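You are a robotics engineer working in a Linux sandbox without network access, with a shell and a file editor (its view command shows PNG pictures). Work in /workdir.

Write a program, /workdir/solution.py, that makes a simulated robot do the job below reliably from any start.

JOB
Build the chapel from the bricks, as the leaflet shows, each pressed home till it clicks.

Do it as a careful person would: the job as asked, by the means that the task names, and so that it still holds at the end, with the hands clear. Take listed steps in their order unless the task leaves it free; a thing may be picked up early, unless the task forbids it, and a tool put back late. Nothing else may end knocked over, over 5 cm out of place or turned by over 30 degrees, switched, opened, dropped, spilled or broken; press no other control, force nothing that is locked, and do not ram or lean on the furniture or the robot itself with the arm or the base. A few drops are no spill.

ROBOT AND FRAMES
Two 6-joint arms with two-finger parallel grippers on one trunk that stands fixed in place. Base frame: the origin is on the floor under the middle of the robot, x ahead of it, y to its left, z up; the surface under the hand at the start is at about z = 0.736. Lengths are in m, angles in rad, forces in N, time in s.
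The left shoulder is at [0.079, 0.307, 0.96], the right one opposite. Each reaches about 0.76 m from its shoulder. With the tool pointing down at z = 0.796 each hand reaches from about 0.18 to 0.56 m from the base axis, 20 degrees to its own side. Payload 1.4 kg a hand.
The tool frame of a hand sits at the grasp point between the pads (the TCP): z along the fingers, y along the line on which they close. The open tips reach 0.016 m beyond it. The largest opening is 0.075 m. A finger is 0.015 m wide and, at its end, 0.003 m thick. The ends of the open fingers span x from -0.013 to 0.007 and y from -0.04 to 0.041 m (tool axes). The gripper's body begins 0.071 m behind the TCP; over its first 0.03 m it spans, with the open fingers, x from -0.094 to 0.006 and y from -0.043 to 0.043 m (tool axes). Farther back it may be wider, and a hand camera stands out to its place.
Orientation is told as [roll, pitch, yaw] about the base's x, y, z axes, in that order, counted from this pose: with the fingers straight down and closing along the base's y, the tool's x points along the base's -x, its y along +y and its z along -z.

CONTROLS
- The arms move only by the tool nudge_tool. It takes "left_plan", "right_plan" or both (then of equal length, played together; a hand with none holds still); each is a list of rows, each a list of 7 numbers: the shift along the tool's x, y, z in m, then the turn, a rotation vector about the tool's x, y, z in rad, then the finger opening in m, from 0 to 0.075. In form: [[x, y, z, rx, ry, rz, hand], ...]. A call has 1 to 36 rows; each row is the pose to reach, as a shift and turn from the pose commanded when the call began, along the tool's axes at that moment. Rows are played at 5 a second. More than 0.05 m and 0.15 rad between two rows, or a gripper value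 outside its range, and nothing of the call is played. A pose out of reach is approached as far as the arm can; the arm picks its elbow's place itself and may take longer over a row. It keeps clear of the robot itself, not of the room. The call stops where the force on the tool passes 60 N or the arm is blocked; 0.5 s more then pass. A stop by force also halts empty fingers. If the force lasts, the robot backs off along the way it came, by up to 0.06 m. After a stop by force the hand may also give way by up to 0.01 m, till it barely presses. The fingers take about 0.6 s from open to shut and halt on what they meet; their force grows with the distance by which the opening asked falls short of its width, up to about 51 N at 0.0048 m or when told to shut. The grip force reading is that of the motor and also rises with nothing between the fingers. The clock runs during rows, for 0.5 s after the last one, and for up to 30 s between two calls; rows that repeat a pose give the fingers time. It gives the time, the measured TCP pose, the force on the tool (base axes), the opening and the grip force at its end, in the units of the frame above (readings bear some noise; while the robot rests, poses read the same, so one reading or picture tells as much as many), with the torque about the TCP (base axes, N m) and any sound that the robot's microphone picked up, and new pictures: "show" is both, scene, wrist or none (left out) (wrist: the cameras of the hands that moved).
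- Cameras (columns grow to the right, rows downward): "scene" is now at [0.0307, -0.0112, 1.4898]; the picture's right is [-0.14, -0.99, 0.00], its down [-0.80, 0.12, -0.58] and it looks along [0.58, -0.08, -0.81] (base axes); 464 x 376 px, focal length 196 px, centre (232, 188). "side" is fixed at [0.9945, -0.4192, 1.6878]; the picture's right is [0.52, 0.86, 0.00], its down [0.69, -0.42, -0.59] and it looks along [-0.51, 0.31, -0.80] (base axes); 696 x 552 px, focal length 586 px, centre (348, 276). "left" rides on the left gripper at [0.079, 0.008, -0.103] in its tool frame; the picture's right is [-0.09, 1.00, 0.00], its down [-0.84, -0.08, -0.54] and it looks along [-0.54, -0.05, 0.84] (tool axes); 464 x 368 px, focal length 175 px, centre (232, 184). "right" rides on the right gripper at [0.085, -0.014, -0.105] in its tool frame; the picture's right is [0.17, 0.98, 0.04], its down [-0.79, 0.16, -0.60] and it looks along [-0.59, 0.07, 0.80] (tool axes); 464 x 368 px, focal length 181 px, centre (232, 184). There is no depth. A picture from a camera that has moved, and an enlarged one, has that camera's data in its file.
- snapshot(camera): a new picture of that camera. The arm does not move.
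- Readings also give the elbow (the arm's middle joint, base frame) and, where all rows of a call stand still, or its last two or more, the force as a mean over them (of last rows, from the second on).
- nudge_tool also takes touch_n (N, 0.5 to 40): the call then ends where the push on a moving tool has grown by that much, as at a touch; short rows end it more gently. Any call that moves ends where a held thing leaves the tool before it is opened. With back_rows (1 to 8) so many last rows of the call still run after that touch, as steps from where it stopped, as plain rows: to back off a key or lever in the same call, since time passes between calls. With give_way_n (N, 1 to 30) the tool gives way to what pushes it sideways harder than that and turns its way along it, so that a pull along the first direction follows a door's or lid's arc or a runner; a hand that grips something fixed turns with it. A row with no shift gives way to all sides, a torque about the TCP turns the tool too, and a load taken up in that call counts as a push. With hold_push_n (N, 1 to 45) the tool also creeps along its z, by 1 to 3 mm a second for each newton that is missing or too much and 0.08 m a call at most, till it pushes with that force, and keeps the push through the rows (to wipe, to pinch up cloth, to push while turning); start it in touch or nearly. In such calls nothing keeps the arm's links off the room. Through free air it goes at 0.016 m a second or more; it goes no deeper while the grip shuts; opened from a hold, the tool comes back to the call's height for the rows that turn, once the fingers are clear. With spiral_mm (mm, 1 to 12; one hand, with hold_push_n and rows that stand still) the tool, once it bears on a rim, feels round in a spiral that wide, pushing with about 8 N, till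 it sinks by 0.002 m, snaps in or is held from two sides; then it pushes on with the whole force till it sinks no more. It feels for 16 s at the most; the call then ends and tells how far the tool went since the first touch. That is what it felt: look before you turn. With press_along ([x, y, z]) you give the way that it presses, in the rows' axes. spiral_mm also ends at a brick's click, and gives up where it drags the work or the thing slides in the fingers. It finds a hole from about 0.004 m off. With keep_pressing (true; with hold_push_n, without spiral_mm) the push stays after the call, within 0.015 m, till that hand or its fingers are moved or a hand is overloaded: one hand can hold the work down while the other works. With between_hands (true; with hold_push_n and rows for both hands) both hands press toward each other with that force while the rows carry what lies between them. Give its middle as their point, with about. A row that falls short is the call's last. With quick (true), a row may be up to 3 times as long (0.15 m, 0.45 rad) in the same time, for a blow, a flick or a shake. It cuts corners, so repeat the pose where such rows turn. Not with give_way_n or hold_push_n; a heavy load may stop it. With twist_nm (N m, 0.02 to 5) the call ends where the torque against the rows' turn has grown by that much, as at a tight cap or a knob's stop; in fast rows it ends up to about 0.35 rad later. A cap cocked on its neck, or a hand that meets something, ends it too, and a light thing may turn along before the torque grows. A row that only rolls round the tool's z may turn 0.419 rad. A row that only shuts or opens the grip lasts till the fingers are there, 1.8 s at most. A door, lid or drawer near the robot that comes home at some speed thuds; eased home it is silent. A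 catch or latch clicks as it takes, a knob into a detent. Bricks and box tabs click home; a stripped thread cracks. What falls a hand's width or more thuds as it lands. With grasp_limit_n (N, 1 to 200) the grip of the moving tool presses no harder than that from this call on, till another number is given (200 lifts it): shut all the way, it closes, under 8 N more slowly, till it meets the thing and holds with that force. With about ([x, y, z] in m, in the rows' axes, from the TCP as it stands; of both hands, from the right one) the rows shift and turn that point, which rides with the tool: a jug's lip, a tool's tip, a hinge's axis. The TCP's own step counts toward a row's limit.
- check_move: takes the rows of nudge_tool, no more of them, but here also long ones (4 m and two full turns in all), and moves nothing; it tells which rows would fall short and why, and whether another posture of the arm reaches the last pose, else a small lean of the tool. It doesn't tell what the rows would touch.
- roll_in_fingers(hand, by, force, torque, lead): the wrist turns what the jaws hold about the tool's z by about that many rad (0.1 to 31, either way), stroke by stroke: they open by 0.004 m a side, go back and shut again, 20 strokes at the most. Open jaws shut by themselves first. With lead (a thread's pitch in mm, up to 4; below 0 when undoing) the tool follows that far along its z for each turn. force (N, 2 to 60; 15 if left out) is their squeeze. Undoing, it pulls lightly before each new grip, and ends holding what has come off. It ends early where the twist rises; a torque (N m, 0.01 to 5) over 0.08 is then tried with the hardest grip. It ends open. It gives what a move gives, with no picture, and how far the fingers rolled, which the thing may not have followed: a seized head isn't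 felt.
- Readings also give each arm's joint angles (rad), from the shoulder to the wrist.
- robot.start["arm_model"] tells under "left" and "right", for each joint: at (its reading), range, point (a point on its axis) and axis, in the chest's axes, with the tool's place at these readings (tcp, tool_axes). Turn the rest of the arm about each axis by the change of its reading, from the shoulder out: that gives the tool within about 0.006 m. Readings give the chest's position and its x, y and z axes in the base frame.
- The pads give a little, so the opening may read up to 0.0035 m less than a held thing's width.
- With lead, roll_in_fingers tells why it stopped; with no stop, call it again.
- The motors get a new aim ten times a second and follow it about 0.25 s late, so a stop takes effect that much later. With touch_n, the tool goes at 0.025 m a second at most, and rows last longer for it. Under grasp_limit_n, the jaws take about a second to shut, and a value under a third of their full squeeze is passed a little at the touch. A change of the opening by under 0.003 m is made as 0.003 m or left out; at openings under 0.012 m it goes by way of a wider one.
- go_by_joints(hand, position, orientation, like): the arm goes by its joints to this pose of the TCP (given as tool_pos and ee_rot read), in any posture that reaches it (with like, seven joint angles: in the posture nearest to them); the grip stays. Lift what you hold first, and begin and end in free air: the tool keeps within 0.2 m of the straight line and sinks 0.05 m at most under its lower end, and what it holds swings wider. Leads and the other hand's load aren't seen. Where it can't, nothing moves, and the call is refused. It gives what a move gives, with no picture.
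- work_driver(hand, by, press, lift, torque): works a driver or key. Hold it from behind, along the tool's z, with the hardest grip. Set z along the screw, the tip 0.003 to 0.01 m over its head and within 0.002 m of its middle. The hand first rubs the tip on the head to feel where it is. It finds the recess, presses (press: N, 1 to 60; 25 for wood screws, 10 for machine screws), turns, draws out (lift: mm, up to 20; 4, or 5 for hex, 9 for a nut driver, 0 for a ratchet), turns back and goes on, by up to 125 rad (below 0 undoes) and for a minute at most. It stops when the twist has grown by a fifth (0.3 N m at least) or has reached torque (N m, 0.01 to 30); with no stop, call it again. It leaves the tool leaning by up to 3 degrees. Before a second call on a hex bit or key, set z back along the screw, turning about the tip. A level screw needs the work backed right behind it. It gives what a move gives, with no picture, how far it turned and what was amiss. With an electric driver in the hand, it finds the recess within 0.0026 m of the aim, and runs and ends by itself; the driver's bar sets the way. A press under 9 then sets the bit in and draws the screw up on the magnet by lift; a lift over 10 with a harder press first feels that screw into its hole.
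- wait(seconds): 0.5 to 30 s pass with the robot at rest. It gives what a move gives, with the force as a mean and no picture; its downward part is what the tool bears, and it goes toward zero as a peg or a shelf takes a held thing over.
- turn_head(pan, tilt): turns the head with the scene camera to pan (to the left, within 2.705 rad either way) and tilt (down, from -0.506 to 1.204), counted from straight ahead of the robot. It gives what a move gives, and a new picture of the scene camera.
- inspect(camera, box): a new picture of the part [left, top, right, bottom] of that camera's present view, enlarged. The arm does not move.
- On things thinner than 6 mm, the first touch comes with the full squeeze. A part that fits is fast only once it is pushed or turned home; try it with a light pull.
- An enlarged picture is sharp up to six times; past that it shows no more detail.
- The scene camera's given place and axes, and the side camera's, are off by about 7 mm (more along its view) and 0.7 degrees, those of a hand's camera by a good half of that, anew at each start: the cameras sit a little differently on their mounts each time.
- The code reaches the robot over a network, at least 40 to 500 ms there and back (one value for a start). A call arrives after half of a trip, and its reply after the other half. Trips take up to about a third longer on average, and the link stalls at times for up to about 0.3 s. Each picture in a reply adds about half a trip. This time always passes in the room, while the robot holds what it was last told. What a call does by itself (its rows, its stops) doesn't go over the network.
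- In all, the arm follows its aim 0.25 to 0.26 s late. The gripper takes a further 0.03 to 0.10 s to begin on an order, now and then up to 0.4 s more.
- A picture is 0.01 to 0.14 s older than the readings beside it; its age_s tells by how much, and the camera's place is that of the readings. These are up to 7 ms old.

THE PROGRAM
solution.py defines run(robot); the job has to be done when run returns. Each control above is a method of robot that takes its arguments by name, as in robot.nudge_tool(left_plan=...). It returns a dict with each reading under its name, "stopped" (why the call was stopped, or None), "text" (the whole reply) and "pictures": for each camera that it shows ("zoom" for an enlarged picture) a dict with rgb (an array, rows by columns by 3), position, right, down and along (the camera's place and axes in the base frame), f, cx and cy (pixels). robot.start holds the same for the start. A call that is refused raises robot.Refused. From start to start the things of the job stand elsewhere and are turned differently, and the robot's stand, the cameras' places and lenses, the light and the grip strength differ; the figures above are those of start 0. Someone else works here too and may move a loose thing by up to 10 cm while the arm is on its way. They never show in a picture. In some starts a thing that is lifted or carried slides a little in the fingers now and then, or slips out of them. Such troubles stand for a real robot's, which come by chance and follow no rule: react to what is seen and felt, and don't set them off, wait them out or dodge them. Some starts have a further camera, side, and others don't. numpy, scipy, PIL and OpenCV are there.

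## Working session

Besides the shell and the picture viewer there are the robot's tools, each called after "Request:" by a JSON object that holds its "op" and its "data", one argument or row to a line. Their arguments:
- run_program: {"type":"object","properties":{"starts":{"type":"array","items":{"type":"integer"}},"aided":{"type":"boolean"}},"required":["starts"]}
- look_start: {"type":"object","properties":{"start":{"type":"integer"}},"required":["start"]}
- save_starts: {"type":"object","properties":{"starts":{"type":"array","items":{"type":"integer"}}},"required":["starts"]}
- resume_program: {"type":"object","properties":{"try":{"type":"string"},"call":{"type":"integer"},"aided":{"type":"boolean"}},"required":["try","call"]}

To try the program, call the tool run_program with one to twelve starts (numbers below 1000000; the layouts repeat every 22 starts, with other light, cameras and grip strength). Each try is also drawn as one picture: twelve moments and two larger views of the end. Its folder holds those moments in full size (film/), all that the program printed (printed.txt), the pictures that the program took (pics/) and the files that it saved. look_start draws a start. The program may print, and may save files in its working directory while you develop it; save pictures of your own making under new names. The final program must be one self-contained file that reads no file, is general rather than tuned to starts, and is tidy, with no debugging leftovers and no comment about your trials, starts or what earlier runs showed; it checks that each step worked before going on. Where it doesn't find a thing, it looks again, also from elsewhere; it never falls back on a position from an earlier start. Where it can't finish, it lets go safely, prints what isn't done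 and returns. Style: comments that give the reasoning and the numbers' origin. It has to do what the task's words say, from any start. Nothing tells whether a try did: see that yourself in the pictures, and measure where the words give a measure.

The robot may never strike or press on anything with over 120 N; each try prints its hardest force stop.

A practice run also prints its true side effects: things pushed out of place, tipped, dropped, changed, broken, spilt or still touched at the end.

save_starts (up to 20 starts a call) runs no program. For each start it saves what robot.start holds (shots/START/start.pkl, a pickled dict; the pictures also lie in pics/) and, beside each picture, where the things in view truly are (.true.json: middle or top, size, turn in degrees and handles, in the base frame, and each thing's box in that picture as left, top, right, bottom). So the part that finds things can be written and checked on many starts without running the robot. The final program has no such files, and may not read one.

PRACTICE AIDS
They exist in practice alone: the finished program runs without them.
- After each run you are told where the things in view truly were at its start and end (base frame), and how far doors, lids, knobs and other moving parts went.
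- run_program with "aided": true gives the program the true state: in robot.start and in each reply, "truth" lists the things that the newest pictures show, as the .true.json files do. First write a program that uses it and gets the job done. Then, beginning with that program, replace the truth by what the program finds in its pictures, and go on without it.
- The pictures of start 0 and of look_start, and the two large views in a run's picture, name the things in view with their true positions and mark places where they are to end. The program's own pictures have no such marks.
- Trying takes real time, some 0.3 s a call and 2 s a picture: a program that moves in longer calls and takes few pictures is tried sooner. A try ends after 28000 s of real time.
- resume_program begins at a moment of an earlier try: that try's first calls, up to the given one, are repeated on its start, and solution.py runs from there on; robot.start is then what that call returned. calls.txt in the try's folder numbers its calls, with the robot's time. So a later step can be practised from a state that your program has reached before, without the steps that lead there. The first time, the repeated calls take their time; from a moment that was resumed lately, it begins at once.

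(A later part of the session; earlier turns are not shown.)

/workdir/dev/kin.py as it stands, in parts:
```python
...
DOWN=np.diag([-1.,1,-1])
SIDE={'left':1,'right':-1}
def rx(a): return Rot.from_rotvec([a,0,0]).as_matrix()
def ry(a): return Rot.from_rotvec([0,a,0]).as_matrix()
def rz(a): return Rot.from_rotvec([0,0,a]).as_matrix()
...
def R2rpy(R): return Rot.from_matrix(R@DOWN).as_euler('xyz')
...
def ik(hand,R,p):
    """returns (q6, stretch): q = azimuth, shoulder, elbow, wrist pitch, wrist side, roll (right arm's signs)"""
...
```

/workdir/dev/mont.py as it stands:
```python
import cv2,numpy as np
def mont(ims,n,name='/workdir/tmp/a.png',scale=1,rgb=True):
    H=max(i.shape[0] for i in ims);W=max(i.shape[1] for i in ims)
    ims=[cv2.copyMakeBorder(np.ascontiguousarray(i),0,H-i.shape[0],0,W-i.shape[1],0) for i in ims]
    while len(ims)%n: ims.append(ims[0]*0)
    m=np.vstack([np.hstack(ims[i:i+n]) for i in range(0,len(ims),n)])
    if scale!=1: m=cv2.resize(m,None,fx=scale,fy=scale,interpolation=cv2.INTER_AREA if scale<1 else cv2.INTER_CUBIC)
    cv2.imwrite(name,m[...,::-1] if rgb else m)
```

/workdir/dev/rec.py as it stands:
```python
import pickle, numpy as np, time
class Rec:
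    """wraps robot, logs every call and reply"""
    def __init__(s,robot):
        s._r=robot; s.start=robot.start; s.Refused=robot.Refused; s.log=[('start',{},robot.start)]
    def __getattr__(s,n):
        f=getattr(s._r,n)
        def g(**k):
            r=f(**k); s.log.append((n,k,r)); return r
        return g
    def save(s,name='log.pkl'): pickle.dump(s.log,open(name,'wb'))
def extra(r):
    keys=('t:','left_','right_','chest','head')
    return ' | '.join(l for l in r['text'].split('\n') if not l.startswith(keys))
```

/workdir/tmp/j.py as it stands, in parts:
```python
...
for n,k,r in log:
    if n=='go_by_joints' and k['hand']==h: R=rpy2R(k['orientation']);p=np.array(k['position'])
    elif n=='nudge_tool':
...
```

View /workdir/tmp/a.png

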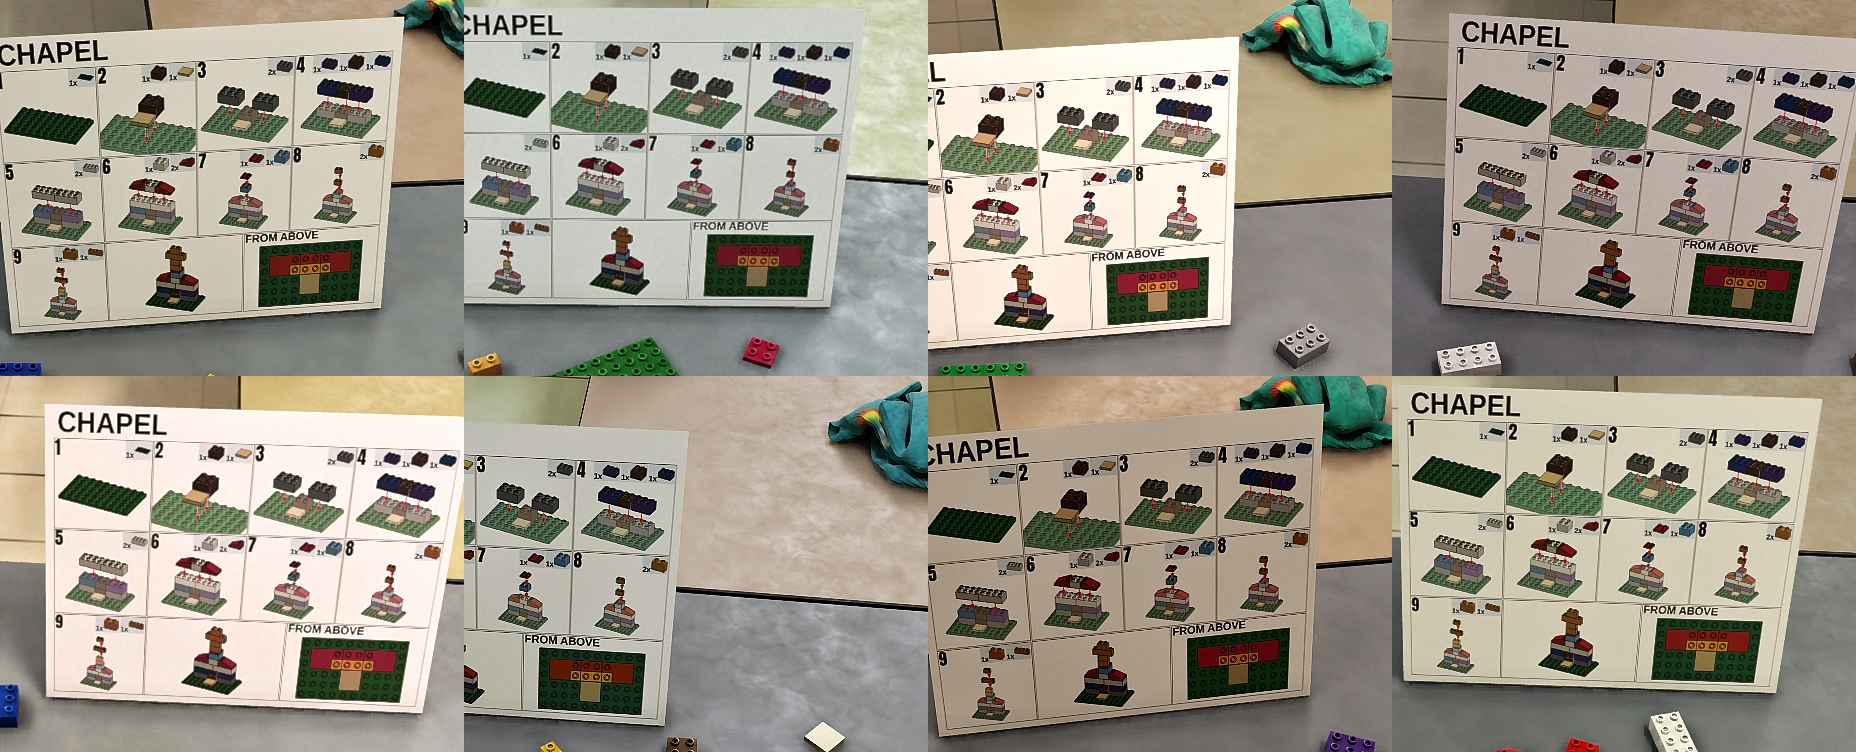

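View /workdir/tmp/b.png

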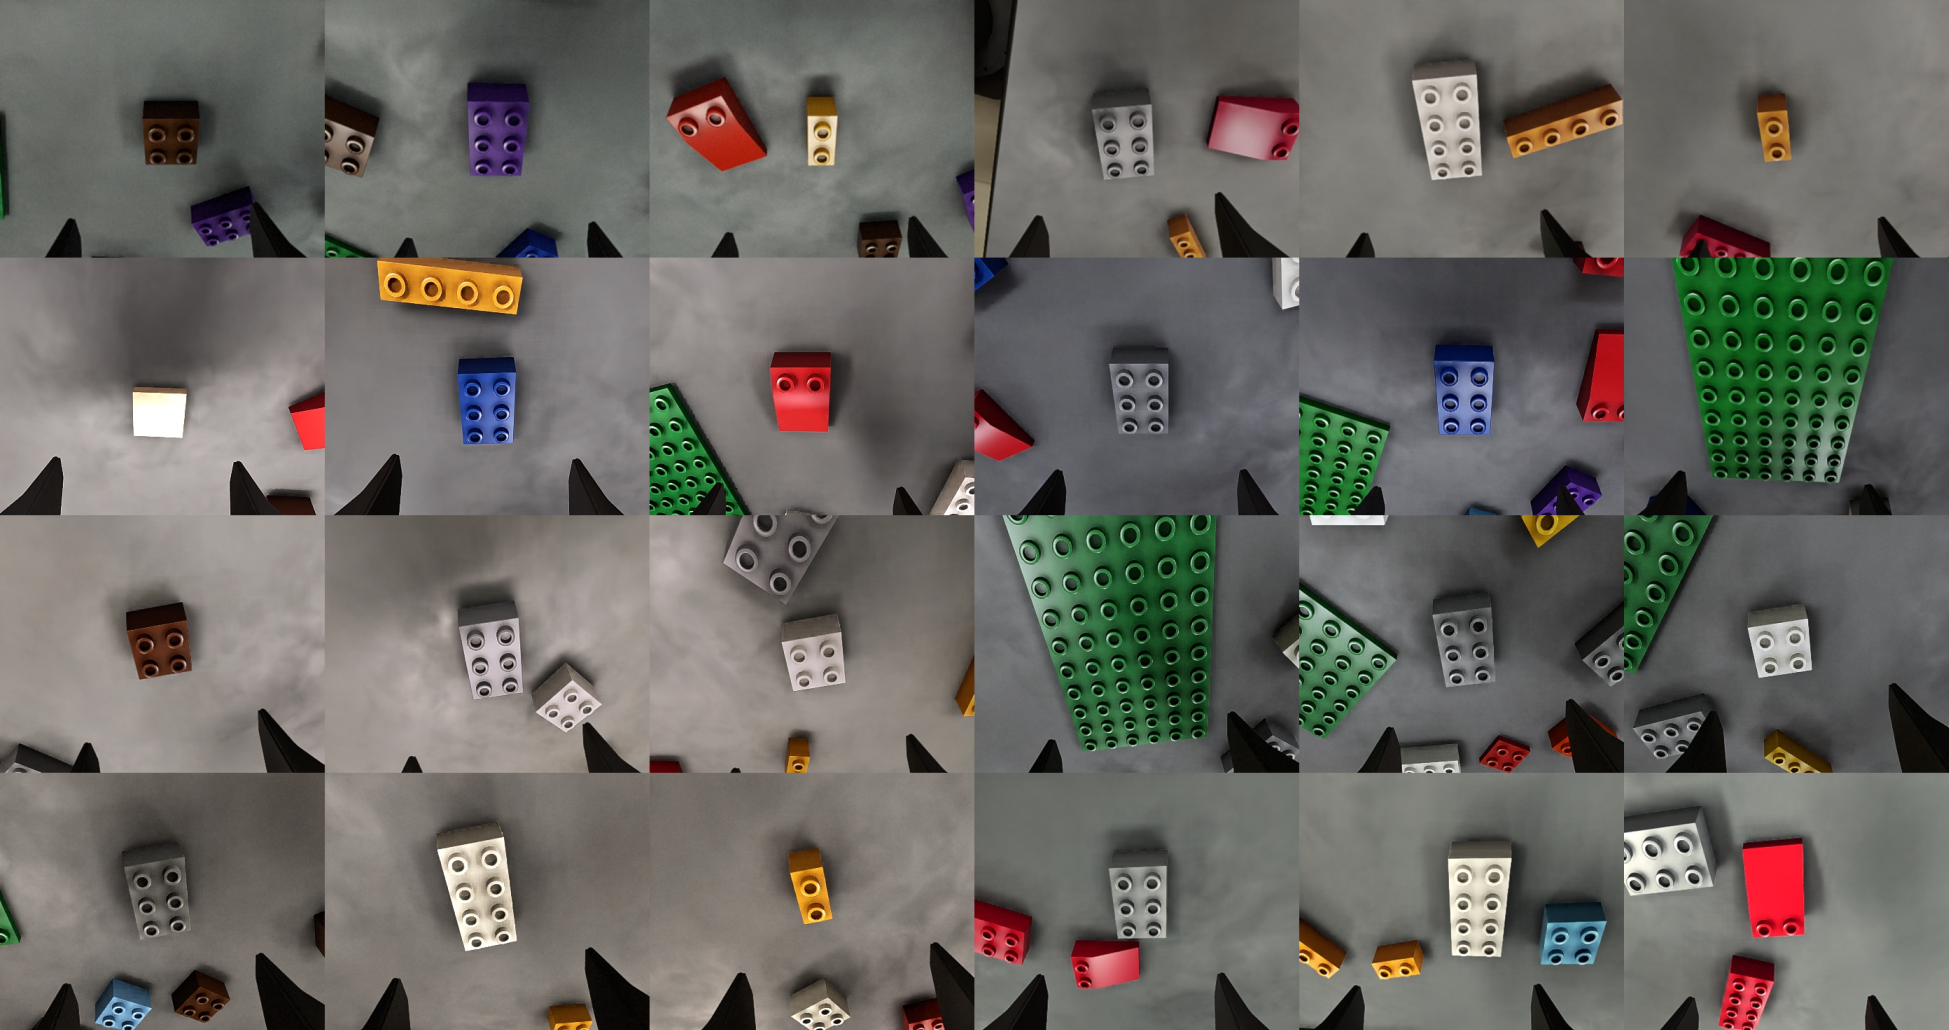

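```bash
cd /workdir; mkdir -p src; cat > src/a_geom.py <<'E'
import cv2
import numpy as np
from scipy.optimize import linear_sum_assignment
from scipy.spatial import ConvexHull
from scipy.spatial.transform import Rotation

cv2.setNumThreads(1)
UP = np.array([0.0, 0.0, 1.0])


# ---------------------------------------------------------------- poses (4 x 4 matrices)

def pose(position=(0, 0, 0), turn=(0, 0, 0)):
    """A pose from a place and a rotation vector or matrix."""
    out = np.eye(4)
    turn = np.asarray(turn, float)
    out[:3, :3] = turn if turn.ndim == 2 else cv2.Rodrigues(turn)[0]
    out[:3, 3] = position
    return out


def flat(x, y, z, yaw):
    return pose((x, y, z), (0, 0, yaw))


def inverse(frame):
    return pose(-frame[:3, :3].T @ frame[:3, 3], frame[:3, :3].T)


def apply(frame, points):
    return np.asarray(points) @ frame[:3, :3].T + frame[:3, 3]


def shifted(frame, by):
    return pose(frame[:3, 3] + by, frame[:3, :3])


def turn_of(frame):
    return Rotation.from_matrix(frame[:3, :3]).as_rotvec()


def yaw_of(frame):
    return np.arctan2(frame[1, 0], frame[0, 0])


def wrap(angle, period=2 * np.pi):
    return (angle + period / 2) % period - period / 2


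def norm(vector):
    return np.linalg.norm(vector, axis=-1)


# ---------------------------------------------------------------- the bricks

# Measured on the bricks: twice the size of the common small ones, with hollow studs.
PITCH, BRICK, THIN = 0.016, 0.0192, 0.0064
STUD_RADIUS, HOLE_RADIUS, STUD_HEIGHT = 0.0047, 0.003, 0.0041
PLAY = 0.0001        # each side lies this far inside the stud grid
SLOPE_LIP = 0.0034   # height of a roof brick's low end


class Solid:
    """A convex body: its corners, face planes and the edges between the faces."""

    def __init__(self, corners):
        self.corners = np.array(corners, float)
        planes = np.unique(ConvexHull(self.corners).equations.round(7) + 0.0, axis=0)
        self.normals, self.offsets = planes[:, :3], planes[:, 3]
        on_face = np.abs(self.corners @ self.normals.T + self.offsets) < 1e-6
        self.faces = [np.flatnonzero(column) for column in on_face.T]
        self.edges = []
        for a in range(len(self.corners)):
            for b in range(a):
                shared = np.flatnonzero(on_face[a] & on_face[b])
                if len(shared) == 2:
                    self.edges.append((a, b, *shared))

    def hides(self, eye, points, margin=-0.0003):
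        """Which points are behind the body, grown by margin, as seen from eye."""
        start = self.normals @ eye + self.offsets - margin
        rate = (points - eye) @ self.normals.T
        with np.errstate(divide='ignore', invalid='ignore'):
            cross = -start / rate
        enter = np.where(rate < 0, cross, 0).max(axis=1)
        leave = np.where(rate >= 0, cross, 1).min(axis=1)
        return enter < np.minimum(leave, 1)


class Shape(Solid):
    """A brick; the origin is the middle of its underside, x runs along its length."""

    def __init__(self, name, long, wide, height, studded=True, sloped=False):
        self.name, self.height, self.sloped = name, height, sloped
        self.half = np.array([long, wide]) * PITCH / 2 - PLAY
        x, y = self.half
        profile = [(-x, 0), (x, 0), (x, height), (-x, height)]
        columns = range(long)
        if sloped:   # the high end, with the one row of studs, is at +x
            profile[3:] = [(x + PLAY - PITCH, height), (-x, SLOPE_LIP)]
            columns = [long - 1]
        super().__init__([(u, side, z) for u, z in profile for side in (-y, y)])
        self.studs = np.array([((i - (long - 1) / 2) * PITCH, (j - (wide - 1) / 2) * PITCH, height + STUD_HEIGHT)
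                               for i in columns for j in range(wide) if studded]).reshape(-1, 3)
        # the turn after which the shape looks the same again
        self.period = 2 * np.pi if sloped else np.pi / 2 if long == wide else np.pi
        self.middle = np.array([0, 0, height / 2])

    def outline(self, eye, step):
        """Edge samples that face the eye: rows of point, tangent, sign and weight.

        The sign tells on which side of a stud's ring the picture is brighter; the ring's top is
        brighter than its hole and its wall. A body's edges have sign 0: either side may be.
        """
        rows = []
        facing = self.normals @ eye + self.offsets > 0
        for a, b, one, other in self.edges:
            if facing[one] or facing[other]:
                along = self.corners[b] - self.corners[a]
                count = max(1, round(norm(along) / step))
                block = np.zeros((count, 8))
                block[:, :3] = self.corners[a] + np.outer((np.arange(count) + 0.5) / count, along)
                block[:, 3:6] = along / norm(along)
                blunt = self.normals[one] @ self.normals[other] > 0.7
                block[:, 7] = 0.3 if blunt else 1.0
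                rows.append(block)
        if len(self.studs) and eye[2] > self.height + STUD_HEIGHT:
            for radius, sign in ((HOLE_RADIUS, 1), (STUD_RADIUS, -1)):
                count = max(8, round(2 * np.pi * radius / step))
                angle = np.arange(count) * 2 * np.pi / count
                ring = np.zeros((count, 8))
                ring[:, 0], ring[:, 1] = radius * np.cos(angle), radius * np.sin(angle)
                ring[:, 3], ring[:, 4], ring[:, 6], ring[:, 7] = -np.sin(angle), np.cos(angle), sign, 1.0
                rows.append((ring + np.pad(self.studs, ((0, 0), (0, 5)))[:, None]).reshape(-1, 8))
        rows = np.vstack(rows)
        return rows[~self.studs_hide(eye, rows[:, :3])]

    def studs_hide(self, eye, points):
        hidden = np.zeros(len(points), bool)
        top = self.height + STUD_HEIGHT
        if len(self.studs) and eye[2] > top:
            low = np.flatnonzero(points[:, 2] < top - 0.001)
            for level in (top, top - STUD_HEIGHT / 2):
                share = (level - eye[2]) / (points[low, 2] - eye[2])
                passing = eye[:2] + share[:, None] * (points[low, :2] - eye[:2])
                hidden[low] |= (norm(passing[:, None] - self.studs[:, :2]) < STUD_RADIUS + 0.0004).any(axis=1)
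        return hidden


BASE = Shape('base plate', 10, 6, THIN)
TILE = Shape('2x2 tile', 2, 2, THIN, studded=False)
PLATE = Shape('2x2 plate', 2, 2, THIN)
SLOPE = Shape('2x3 sloped brick', 3, 2, BRICK, sloped=True)
B22, B23, B24 = (Shape(f'2x{n} brick', n, 2, BRICK) for n in (2, 3, 4))
B12, B14 = (Shape(f'1x{n} brick', n, 1, BRICK) for n in (2, 4))
SMALL_SHAPES = (TILE, PLATE, SLOPE, B22, B23, B24, B12, B14)
E
cat > src/b_view.py <<'E'


# ---------------------------------------------------------------- fitting shapes to pictures

def visible_edges(parts, eye, step, blinds=()):
    """The edge samples of parts, a list of (shape, pose), that the eye can see.

    blinds are further (solid, pose, margin) that only hide things. Column 8 numbers the part.
    """
    blocks = []
    for index, (shape, frame) in enumerate(parts):
        rows = shape.outline(apply(inverse(frame), eye), step)
        rows[:, :3] = apply(frame, rows[:, :3])
        rows[:, 3:6] = rows[:, 3:6] @ frame[:3, :3].T
        blocks.append(np.column_stack([rows, np.full(len(rows), index)]))
    rows = np.vstack(blocks)
    for index, (shape, frame) in enumerate(parts if len(parts) > 1 else ()):
        local, local_eye = apply(inverse(frame), rows[:, :3]), apply(inverse(frame), eye)
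        hidden = shape.hides(local_eye, local) | shape.studs_hide(local_eye, local)
        rows = rows[~hidden | (rows[:, 8] == index)]
    for solid, frame, margin in blinds:
        back = inverse(frame)
        rows = rows[~solid.hides(apply(back, eye), apply(back, rows[:, :3]), margin)]
    return rows


class View:
    """A picture with its pinhole camera. Poses that its methods take are in the camera's frame."""

    DIRECTIONS = 16

    def __init__(self, picture):
        self.rgb = picture['rgb']
        self.f = picture['f']
        self.centre = np.array([picture['cx'], picture['cy']]) - 0.5   # pixel centres at whole numbers
        axes = np.column_stack([picture['right'], picture['down'], picture['along']])
        self.frame = pose(picture['position'], Rotation.from_matrix(axes).as_matrix())
        self.size = np.array(self.rgb.shape[1::-1])
        self._slopes = {}

    def project(self, points):
        return self.f * points[..., :2] / np.maximum(points[..., 2:], 1e-3) + self.centre

    def ray(self, pixel):
        plane = (np.asarray(pixel) - self.centre) / self.f
        return np.concatenate([plane, np.ones_like(plane[..., :1])], axis=-1)

    def inside(self, pixels, border=2):
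        return ((pixels >= border) & (pixels < self.size - 1 - border)).all(axis=-1)

    def slopes(self, blur):
        """Gradients of the log picture, so that dark bricks' edges count like bright ones'."""
        if blur not in self._slopes:
            smooth = cv2.GaussianBlur(np.log(self.rgb.astype(np.float32) + 30), (0, 0), blur)
            scale = (blur + 0.5) * 2.5 / 8   # a step of 1 then reads as about 1
            self._slopes[blur] = (cv2.Sobel(smooth, -1, 1, 0, scale=scale), cv2.Sobel(smooth, -1, 0, 1, scale=scale))
        return self._slopes[blur]

    def lay(self, rows, frame):
        """Where edge samples fall in the picture: points, pixels and the edges' unit normals."""
        points = apply(frame, rows[:, :3])
        pixels = self.project(points)
        tangent = self.project(points + 1e-4 * rows[:, 3:6] @ frame[:3, :3].T) - pixels
        tangent /= np.maximum(norm(tangent), 1e-9)[:, None]
        return points, pixels, np.column_stack([-tangent[:, 1], tangent[:, 0]])

    def across(self, pixels, normals, signs, offsets, blur):
        """The contrast across each edge sample at the given offsets along its normal."""
        where = (pixels[:, None] + offsets[:, None] * normals[:, None]).astype(np.float32)
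        gx, gy = (cv2.remap(g, where[..., 0], where[..., 1], cv2.INTER_LINEAR) for g in self.slopes(blur))
        nx, ny = normals[:, 0, None, None], normals[:, 1, None, None]
        square, oblique = gx * nx + gy * ny, gy * nx - gx * ny
        contrast = np.where(signs[:, None] == 0, np.sqrt((square ** 2).mean(axis=2)), signs[:, None] * square.mean(axis=2))
        return np.maximum(contrast - 0.7 * np.sqrt((oblique ** 2).mean(axis=2)), 0)

    def evidence(self, rows, frame, slack=0.0004):
        """For each sample in the picture, from 0 to 1, how clearly an edge runs within slack of it."""
        points, pixels, normals = self.lay(rows, frame)
        reach = max(0.8, slack * self.f / np.median(points[:, 2]))
        contrast = self.across(pixels, normals, rows[:, 6], np.linspace(-reach, reach, 5), 0.8).max(axis=1)
        return saturate(contrast), self.inside(pixels)

    def quality(self, rows, frame):
        if len(rows) < 10:
            return 0.0
        seen, inside = self.evidence(rows, frame)
        return float(np.average(seen, weights=rows[:, 7] * inside + 1e-9)) if inside.sum() >= 10 else 0.0

    def refine(self, rows, frame, spread, reaches=(0.002, 0.0014, 0.001, 0.0007, 0.0005, 0.0005), prior=None):
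        """Moves the pose till the edge samples lie on the picture's edges (robust least squares).

        spread is how far the pose may be from prior: shifts along and turns about its own axes.
        reaches is how far from each sample an edge is sought, round by round.
        """
        prior = frame if prior is None else prior
        stiffness = np.diag(1 / np.square(spread))
        for reach in reaches:
            points, pixels, normals = self.lay(rows, frame)
            keep = self.inside(pixels)
            if keep.sum() < 10:
                break
            points, pixels, normals, used = points[keep], pixels[keep], normals[keep], rows[keep]
            span = max(1.5, reach * self.f / np.median(points[:, 2]))
            offsets = np.linspace(-span, span, 17)
            contrast = self.across(pixels, normals, used[:, 6], offsets, 0.8 if span < 5 else 1.4)
            peak = (contrast[:, 1:-1] >= contrast[:, :-2]) & (contrast[:, 1:-1] >= contrast[:, 2:])
            merit = peak * np.sqrt(contrast[:, 1:-1]) * np.exp(-0.5 * (offsets[1:-1] / span) ** 2)
            best = merit.argmax(axis=1) + 1
            left, top, right = (contrast[np.arange(len(best)), best + k] for k in (-1, 0, 1))
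            between = np.clip(0.5 * (left - right) / np.minimum(left - 2 * top + right, -1e-6), -0.5, 0.5)
            miss = offsets[best] + between * (offsets[1] - offsets[0])
            weight = used[:, 7] * saturate(top) * (merit.max(axis=1) > 0)
            # how a sample moves along its normal, in pixels, when its point moves
            pull = np.column_stack([normals, -(normals * points[:, :2]).sum(axis=1) / points[:, 2]])
            pull = (pull * (self.f / points[:, 2:])) @ frame[:3, :3]
            jacobian = np.column_stack([pull, np.cross(used[:, :3], pull)])
            away = inverse(prior) @ frame
            away = np.concatenate([away[:3, 3], turn_of(away)])
            step = np.zeros(6)
            for width in (1.0, 0.5, 0.35):
                robust = weight / (1 + ((miss - jacobian @ step) / (width * span)) ** 2) ** 2
                robust = robust / EDGE_NOISE ** 2
                step = np.linalg.solve(jacobian.T @ (jacobian * robust[:, None]) + stiffness,
                                       jacobian.T @ (robust * miss) - stiffness @ away)
            frame = frame @ pose(step[:3], step[3:])
        return frame

    def edge_maps(self, shrink):
        """For the search: per direction, how clearly an edge runs at each pixel of a shrunk picture."""
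        key = ('maps', shrink)
        if key not in self._slopes:
            size = tuple(int(n) for n in self.size // shrink)
            crop = self.rgb[:size[1] * shrink, :size[0] * shrink]
            small = np.log(cv2.resize(crop.astype(np.float32), size, interpolation=cv2.INTER_AREA) + 30)
            small = cv2.GaussianBlur(small, (0, 0), 0.6)
            gx, gy = cv2.Sobel(small, -1, 1, 0, scale=0.34), cv2.Sobel(small, -1, 0, 1, scale=0.34)
            xx, xy, yy, x, y = (g.mean(axis=2) for g in (gx * gx, gx * gy, gy * gy, gx, gy))
            maps = np.zeros((2, self.DIRECTIONS, size[1], size[0]), np.uint8)
            for k in range(self.DIRECTIONS):
                c, s = (float(f(2 * np.pi * k / self.DIRECTIONS)) for f in (np.cos, np.sin))
                square = np.maximum(c * c * xx + 2 * c * s * xy + s * s * yy, 0)
                oblique = 0.7 * np.sqrt(np.maximum(xx + yy - square, 0))
                maps[0, k] = 255 * saturate(np.maximum(np.sqrt(square) - oblique, 0))
                maps[1, k] = 255 * saturate(np.maximum(c * x + s * y - oblique, 0))
            self._slopes[key] = maps.reshape(-1, size[1], size[0])
        return self._slopes[key]

    def slide(self, rows, frame, radius, shrink):
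        """The samples' mean evidence for every shift of up to radius shrunk pixels in the picture."""
        maps = self.edge_maps(shrink)
        _, pixels, normals = self.lay(rows, frame)
        normals = normals * np.where(rows[:, 6] < 0, -1, 1)[:, None]
        layers = np.round(np.arctan2(normals[:, 1], normals[:, 0]) * self.DIRECTIONS / (2 * np.pi)).astype(int)
        layers = layers % self.DIRECTIONS + self.DIRECTIONS * (rows[:, 6] != 0)
        corner = np.round((pixels + 0.5) / shrink - 0.5).astype(int) - radius
        width = 2 * radius + 1
        total = np.zeros((width, width), np.int32)
        height_of, width_of = maps.shape[1:]
        for layer, (u, v) in zip(layers.tolist(), corner.tolist()):
            if 0 <= u <= width_of - width and 0 <= v <= height_of - width:
                total += maps[layer, v:v + width, u:u + width]
            elif -width < u < width_of and -width < v < height_of:
                patch = maps[layer, max(v, 0):v + width, max(u, 0):u + width]
                total[max(-v, 0):max(-v, 0) + patch.shape[0], max(-u, 0):max(-u, 0) + patch.shape[1]] += patch
        return total / (255.0 * len(rows))


EDGE_NOISE = 1.5   # pixels; more than one sample's scatter, since neighbours err together


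def saturate(contrast):
    """0 for grain (about 0.03 in the log picture), near 1 for any clear edge."""
    return contrast ** 2 / (contrast ** 2 + 0.07 ** 2)
E
cat > dev/lib.py <<'E'
import glob,sys,pickle
sys.path.insert(0,'/workdir/dev')
for _f in sorted(glob.glob('/workdir/src/*.py')): exec(compile(open(_f).read(),_f,'exec'),globals())
from mont import mont
np.set_printoptions(precision=4,suppress=True,linewidth=170)
def draw(v,rows,frame,img=None,s=2,col=(255,255,0)):
    if img is None: img=cv2.resize(v.rgb,None,fx=s,fy=s,interpolation=cv2.INTER_CUBIC)
    _,px,_=v.lay(rows,frame)
    for u,w in (px+0.5)*s-0.5:
        if 0<=u<img.shape[1]-1 and 0<=w<img.shape[0]-1: img[int(round(w)),int(round(u))]=col
    return img
def truth_pose(t): return flat(t['centre'][0],t['centre'][1],t['foot_top_z'][0],np.radians(t['yaw']))
SH={'base plate':BASE,'building tile':TILE,'building plate':PLATE,'sloped':SLOPE,'two-by-two':B22,'two-by-three':B23,'two-by-four':B24,'one-by-two':B12,'one-by-four':B14}
def shape_of(n): return next(v for k,v in SH.items() if k in n)
E
cat > tmp/t.py <<'E'
import sys; sys.path.insert(0,'dev')
from lib import *
import time
def locate(v,parts,T,radius,yaws,spread):
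    best=[]
    sc=v.f/T[2,3]; shrink=max(1,round(sc*0.0009))
    for y in yaws:
        F=T@flat(0,0,0,y)
        rows=visible_edges(parts,inverse(F)[:3,3],0.004)
        r=int(radius*sc/shrink); m=v.slide(rows,F,r,shrink)
        j,i=np.unravel_index(m.argmax(),m.shape)
        a=F[:3,3]; b=v.ray(v.project(a)+np.array([i-r,j-r])*shrink)
        best.append((m.max(),shifted(F,b*a[2]-a)))
    F=max(best,key=lambda x:x[0])[1]
    for k in range(2):
        rows=visible_edges(parts,inverse(F)[:3,3],0.0015)
        F=v.refine(rows,F,spread)
    return F,rows
ims=[]
for d in sorted(glob.glob('runs/006*')):
    log=pickle.load(open(d+'/log.pkl','rb')); TR=log[0][2]['truth']
    for i,(n,k,r) in enumerate(log):
        if n=='inspect' and log[i-1][0]=='snapshot':
            g=log[i-3][1]['position']; t=min(TR,key=lambda t:norm(np.array(t['centre'][:2])-g[:2]))
            v=View(r['pictures']['zoom']); sh=shape_of(t['name']); W=truth_pose(t)
            best=None; t0=time.time()
            for fl in ((0,np.pi) if sh.sloped else (0,)):
                Wf=W@flat(0,0,0,fl)
                F,rows=locate(v,[(sh,np.eye(4))],inverse(v.frame)@Wf,0.035,np.radians(np.arange(-9,10,3)),[.01,.01,.01,.1,.1,.1])
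                q=v.quality(rows,F)
                if best is None or q>best[0]: best=q,F,rows,Wf
            q,F,rows,W=best
            C=W@inverse(F); E=C@inverse(v.frame)
            print(d[-7:],k['camera'][0],t['name'][:22].ljust(22),'q %.2f'%q,'rot',np.degrees(turn_of(E)).round(1),'obj',((v.frame@F)[:3,3]-W[:3,3]).round(4)*1000,'%.2f'%(time.time()-t0))
            c=v.project(F[:3,3]).astype(int)*2
            im=draw(v,rows,F); x=np.clip(c[0]-130,0,928-260); y=np.clip(c[1]-130,0,736-280); ims.append(im[y:y+280,x:x+260])
mont(ims[:28],7)
E
python3 tmp/t.py
```

```text
_start1 l brown two-by-two brick q 0.95 rot [-2.6 -0.3  5.5] obj [4.  5.6 0.5] 0.04
_start1 l purple two-by-three br q 0.87 rot [-1.2 -0.1  6. ] obj [6.  0.1 0.9] 0.04
_start1 l red two-by-three slope q 0.91 rot [1.6 0.6 5.9] obj [ 6.4 -2.6  1.7] 0.05
_start1 l yellow one-by-two bric q 0.85 rot [-1.5 -0.6  5.4] obj [ 4.7 -2.6  1. ] 0.03
_start1 r green base plate       q 0.92 rot [-2.3  0.2 -0.1] obj [-1.6  2.9  0.7] 0.11
_start1 r beige two-by-two build q 0.98 rot [-0.5  1.4  0.4] obj [2.9 1.9 1. ] 0.03
_start1 r grey two-by-three bric q 0.95 rot [-2.5 -0.   0.6] obj [-2.   4.7 -0. ] 0.04
_start1 r white two-by-four bric q 0.96 rot [ 0.2  0.7 -0. ] obj [ 4.  -1.3  2. ] 0.04
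start11 l grey two-by-three bric q 0.75 rot [ 1.5 -0.8  2.1] obj [-5.8 -7.5 -0.2] 0.03
start11 l white two-by-four bric q 0.86 rot [ 0.8 -1.2  2.5] obj [-2.2 -7.   3. ] 0.03
start11 l red two-by-three slope q 0.90 rot [ 0.3 -3.7  1.5] obj [-0.1 -7.2  0.6] 0.05
start11 l yellow one-by-two bric q 0.93 rot [0.4 0.1 2.3] obj [ 2.6 -6.2 -0.2] 0.03
start11 r beige two-by-two build q 0.93 rot [-1.5  1.8 -1.9] obj [4.2 0.9 1. ] 0.02
start11 r brown two-by-two brick q 0.95 rot [ 0.1  2.8 -1.9] obj [ 4.5 -1.8 -2. ] 0.03
start11 r white two-by-four bric q 0.87 rot [-1.5  1.8 -1.6] obj [3.2 1.8 2.2] 0.03
start11 r white two-by-four bric q 0.87 rot [-2.   1.2 -1. ] obj [-0.5  5.3  4.2] 0.04
start13 l beige two-by-two build q 0.96 rot [ 2.7  2.2 -0.6] obj [ -0.9 -17.3   3.1] 0.02
start13 l blue two-by-three bric q 0.88 rot [-2.3  2.5 -0.3] obj [ 5.9 11.7  0.4] 0.03
start13 l brown two-by-two brick q 0.80 rot [ 0.7  3.3 -1.3] obj [  4.1 -13.5   2. ] 0.03
start13 l red two-by-three slope q 0.90 rot [ 0.9  5.8 -0.1] obj [ 9.2 -7.6  3.1] 0.04
start13 r beige two-by-two build q 0.76 rot [-0.5  0.2  0.7] obj [ 0.9 27.5 19.5] 0.02
start13 r brown two-by-two brick q 0.94 rot [-6.   4.4  0.7] obj [18.6 20.4  1.7] 0.03
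start13 r grey two-by-three bric q 0.57 rot [-4.7  3.3  2.4] obj [ 4.7 10.2  0.9] 0.03
start13 r white two-by-four bric q 0.54 rot [-3.   2.8  1.3] obj [3.8 4.8 1.8] 0.03
start16 l grey two-by-three bric q 0.93 rot [-0.4 -1.2  1.1] obj [-0.9  4.8  2.9] 0.03
start16 l blue two-by-three bric q 0.80 rot [-0.3  0.5  0.2] obj [ 1.9 -2.9  3.6] 0.03
start16 l white two-by-four bric q 0.84 rot [-0.1 -1.   1.7] obj [ 0.6 -3.6  3.9] 0.03
start16 r green base plate       q 0.91 rot [ 1.3  0.5 -1.2] obj [ 2.6 -5.   1. ] 0.10
start16 r beige two-by-two build q 0.96 rot [ 2.1 -1.4 -1.4] obj [-6.6 -2.5 -1.2] 0.02
start16 r brown two-by-two brick q 0.96 rot [ 2.3 -1.3 -1.7] obj [-6.4 -4.4 -2.2] 0.03
start16 r grey two-by-three bric q 0.96 rot [ 1.7  0.1 -0.8] obj [-2.1 -7.1 -1. ] 0.03
_start3 l brown two-by-two brick q 0.95 rot [-0.2 -0.3  3.5] obj [ 1.6 -0.3 -1.4] 0.03
_start3 l grey two-by-three bric q 0.80 rot [1.  0.7 3.3] obj [-0.6 -9.3 -1.4] 0.03
_start3 l brown two-by-two brick q 0.94 rot [-0.2  1.2  3.6] obj [ 6.4 -5.3 -1.5] 0.03
_start3 l white two-by-two brick q 0.84 rot [0.3 0.8 3.5] obj [ 3.5 -6.9  0.4] 0.03
_start3 r green base plate       q 0.35 rot [-2.6  2.  -6.9] obj [15.5  8.5  6.6] 0.11
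_start3 r beige two-by-two build q 0.95 rot [-0.5  5.  -4.8] obj [13.5  1.6  7.7] 0.02
_start3 r purple two-by-three br q 0.95 rot [ 1.4  5.2 -5. ] obj [12.  -7.   5.4] 0.03
_start3 r red two-by-three slope q 0.90 rot [-2.7 -0.9 -5.6] obj [ 4.9 13.6  9.9] 0.04
_start4 l green base plate       q 0.92 rot [0.  2.5 1.4] obj [ 2.5 -5.5 -5.5] 0.10
_start4 l grey two-by-three bric q 0.92 rot [0.  2.6 1.2] obj [ 5.  -2.2 -6.4] 0.03
_start4 l white two-by-four bric q 0.92 rot [0.  2.6 0.9] obj [ 3.5 -7.8 -5.5] 0.03
_start4 l white two-by-two brick q 0.90 rot [-0.6  2.8  0.9] obj [ 3.3 -2.1 -4.7] 0.03
_start4 r white two-by-four bric q 0.92 rot [-2.3  4.3 -1.8] obj [17.1 12.4  1.1] 0.03
_start4 r red two-by-three slope q 0.55 rot [-1.9 -2.3 -3.2] obj [-7.8 23.1 18.4] 0.04
_start4 r yellow one-by-two bric q 0.95 rot [-4.5  3.8 -2.7] obj [ 5.4 27.8 -0.7] 0.02
_start6 l grey two-by-three bric q 0.91 rot [ 2.4 -2.   0.2] obj [-5.5  1.9  1.5] 0.03
_start6 l white two-by-four bric q 0.91 rot [ 2.5 -1.5  0.3] obj [-7.1 -1.8  1.9] 0.03
_start6 l white two-by-two brick q 0.82 rot [ 2.2 -0.5  0.2] obj [0.  0.8 0.6] 0.03
_start6 l yellow one-by-two bric q 0.97 rot [ 1.9 -1.   0. ] obj [-4.8 -7.3  1.6] 0.02
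_start6 r green base plate       q 0.96 rot [ 1.3 -1.6  1.9] obj [ 3.5 -7.  -3.3] 0.10
_start6 r grey two-by-three bric q 0.94 rot [ 1.  -1.3  2.6] obj [ 1.  -4.9 -4.8] 0.03
_start6 r white two-by-four bric q 0.93 rot [ 0.  -2.4  1.7] obj [ 0.   2.9 -4.4] 0.04
_start6 r red two-by-three slope q 0.91 rot [3.1 0.4 2. ] obj [  1.7 -10.1  -4.5] 0.05
_start8 l grey two-by-three bric q 0.87 rot [-0.7 -2.3  0.1] obj [-1.2  3.3 -6.5] 0.03
_start8 l white two-by-four bric q 0.90 rot [-2.  -1.8  0.2] obj [ 3.4 10.7 -3.3] 0.04
_start8 l white two-by-two brick q 0.85 rot [-0.3 -2.8  0.3] obj [-6.5 -0.2 -4.4] 0.03
_start8 l red two-by-three slope q 0.90 rot [-0.5 -5.3  0.5] obj [-5.3 -4.8 -5.6] 0.04
_start8 r green base plate       q 0.43 rot [-0.5  3.6  0.3] obj [ 8.9  1.7 -0.6] 0.10
_start8 r beige two-by-two build q 0.97 rot [3.1 1.6 0.4] obj [  7.4 -11.7   0.5] 0.02
_start8 r brown two-by-two brick q 0.90 rot [2.1 3.  1.1] obj [  7.3 -12.8  -2.7] 0.03
_start8 r blue two-by-three bric q 0.92 rot [ 3.2  2.  -0.4] obj [  2.4 -18.5  -1.4] 0.03
```

View /workdir/tmp/a.png

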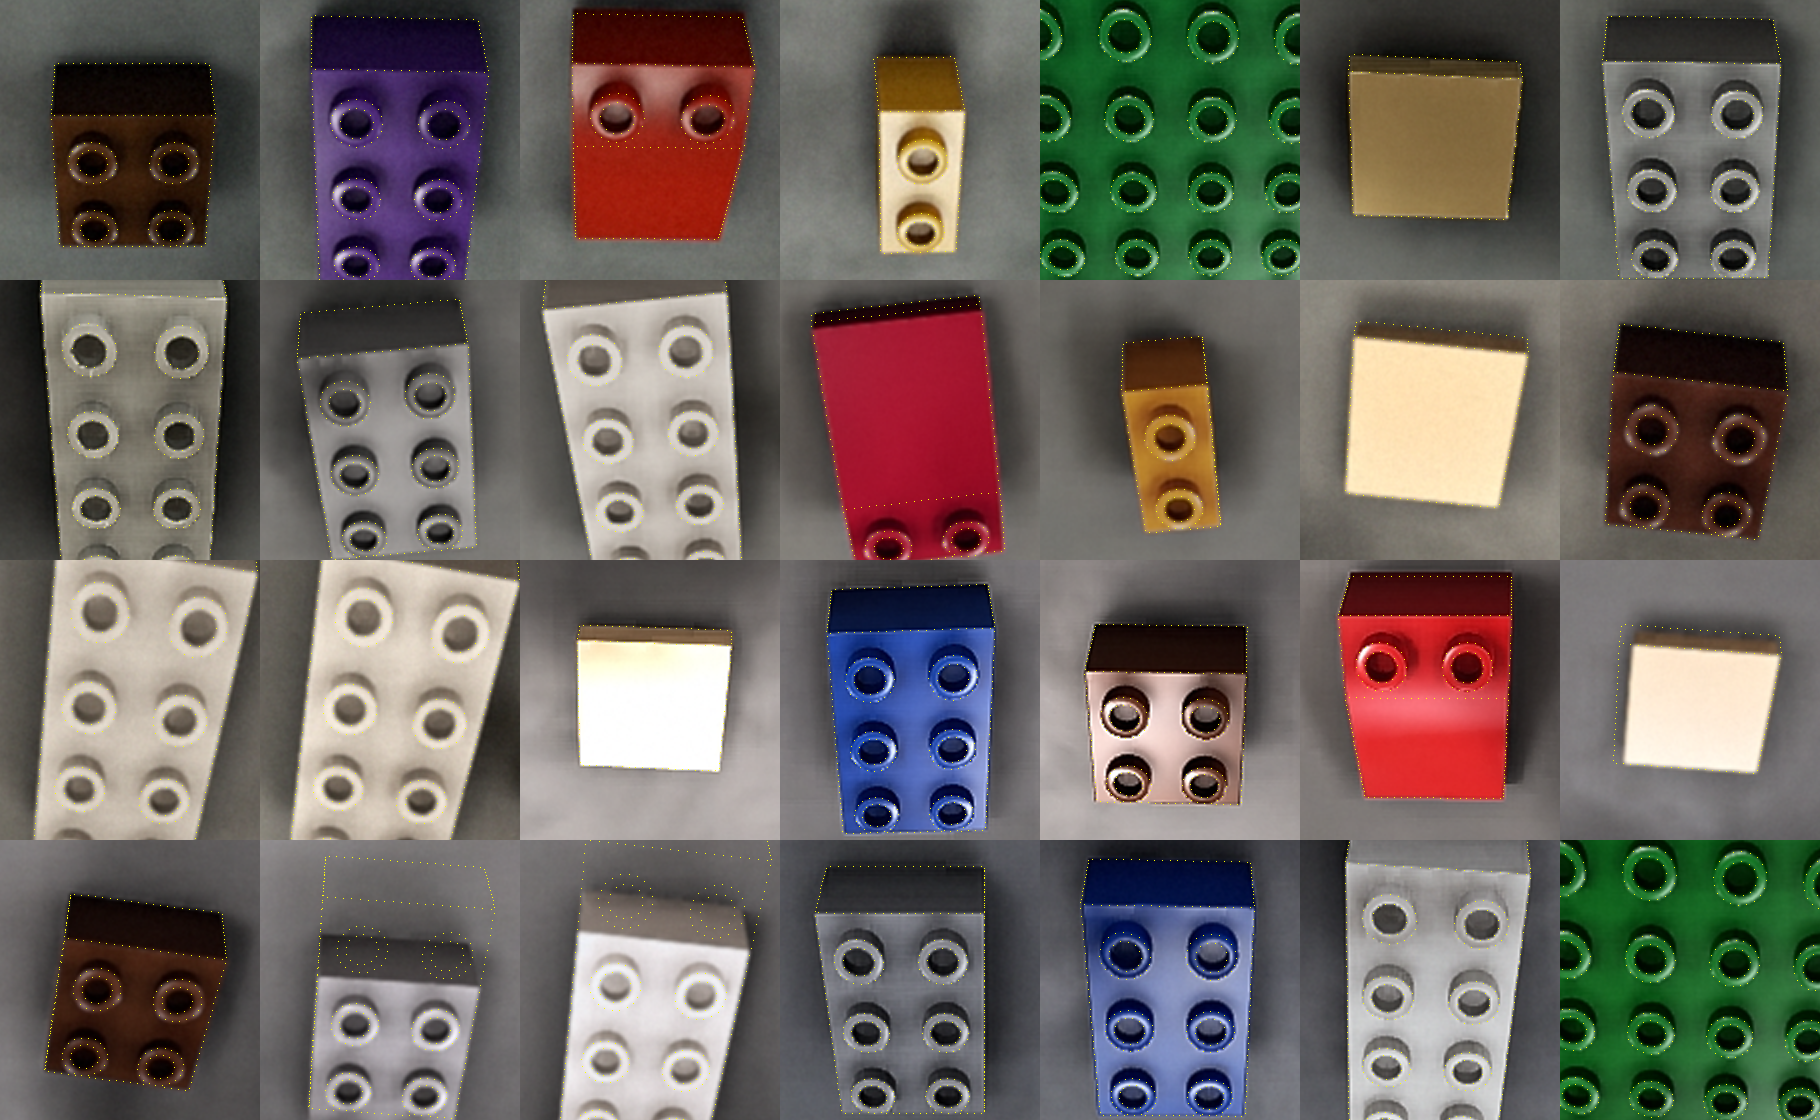

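```bash
cd /workdir; cat > solution.py <<'E'
import numpy as np, time, os, sys, pickle
sys.path.insert(0,'/workdir/dev')
from kin import *
from rec import *
def run(robot):
    robot=Rec(robot)
    try: go(robot)
    finally: robot.save()
def proj(c,p):
    d=np.array(p)-c['position']; return np.array([c['cx']+c['f']*d@c['right']/(d@c['along']),c['cy']+c['f']*d@c['down']/(d@c['along'])])
def box(c,p,F):
    u,v=proj(c,p); H,W=c['rgb'].shape[:2]; a=W/2*c['f']/F; b=H/2*c['f']/F
    u=np.clip(u,a,W-a); v=np.clip(v,b,H-b)
    return [float(x) for x in (u-a,v-b,u+a,v+b)]
def go(robot):
    rng=np.random.default_rng(1)
    for h,s in SIDE.items():
        r=robot.go_by_joints(hand=h,position=[0.12,s*0.57,1.0],orientation=[0,0,s*1.35])
    r=robot.turn_head(pan=0,tilt=0.95)
    c=r['pictures']['scene']; k=c['f']/1000
    for v in (-55,313):
        for u in (-684,-228,228,684):
            robot.inspect(camera='scene',box=[232+(u-232)*k,188+(v-188)*k,232+(u+232)*k,188+(v+188)*k])
    T=robot.start['truth']; z=T[0]['foot_top_z'][0]
    for h,s in SIDE.items():
        n=0
        robot.go_by_joints(hand=h,position=[0.3,s*0.3,0.95],orientation=[0,0,0])
        while n<40:
            t=T[rng.integers(len(T))] if n%2 else T[0]
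            x,y,_=t['centre']; az=np.arctan2(y-.3*s,x-.06)
            R=rz(az+rng.uniform(-1.4,1.4))@ry(-rng.uniform(0,0.6))@DOWN
            p=np.array([x,y,z+rng.uniform(0.08,0.2)])-0.03*R[:,2]
            q,d=ik(h,R,p)
            if d>0.505 or d<0.2 or abs(q[3])>1.5 or abs(q[5])>1.9 or p[0]>0.58 or y*s<-0.15: continue
            try: robot.go_by_joints(hand=h,position=list(p),orientation=list(R2rpy(R)))
            except robot.Refused as e: continue
            r=robot.wait(seconds=0.7); n+=1
            robot.inspect(camera=h,box=[80,0,384,241])
        # finger from the side, seen by the scene camera
        R=rz(s*np.radians(-20))@rx(s*np.radians(-0))@DOWN
        R=rz(-s*np.pi/2)@rx(-s*0.9)@DOWN
        p=np.array([0.42,s*0.1,1.05])
        try:
            robot.go_by_joints(hand=h,position=list(p),orientation=list(R2rpy(R)))
            r=robot.wait(seconds=0.7)
            robot.inspect(camera='scene',box=box(c,p-0.03*R[:,2],1100))
        except robot.Refused as e: print(e)
        robot.go_by_joints(hand=h,position=[0.3,s*0.3,0.95],orientation=[0,0,0])
        robot.go_by_joints(hand=h,position=[0.12,s*0.57,1.0],orientation=[0,0,s*1.35])
E
```

```text
(no output)
```

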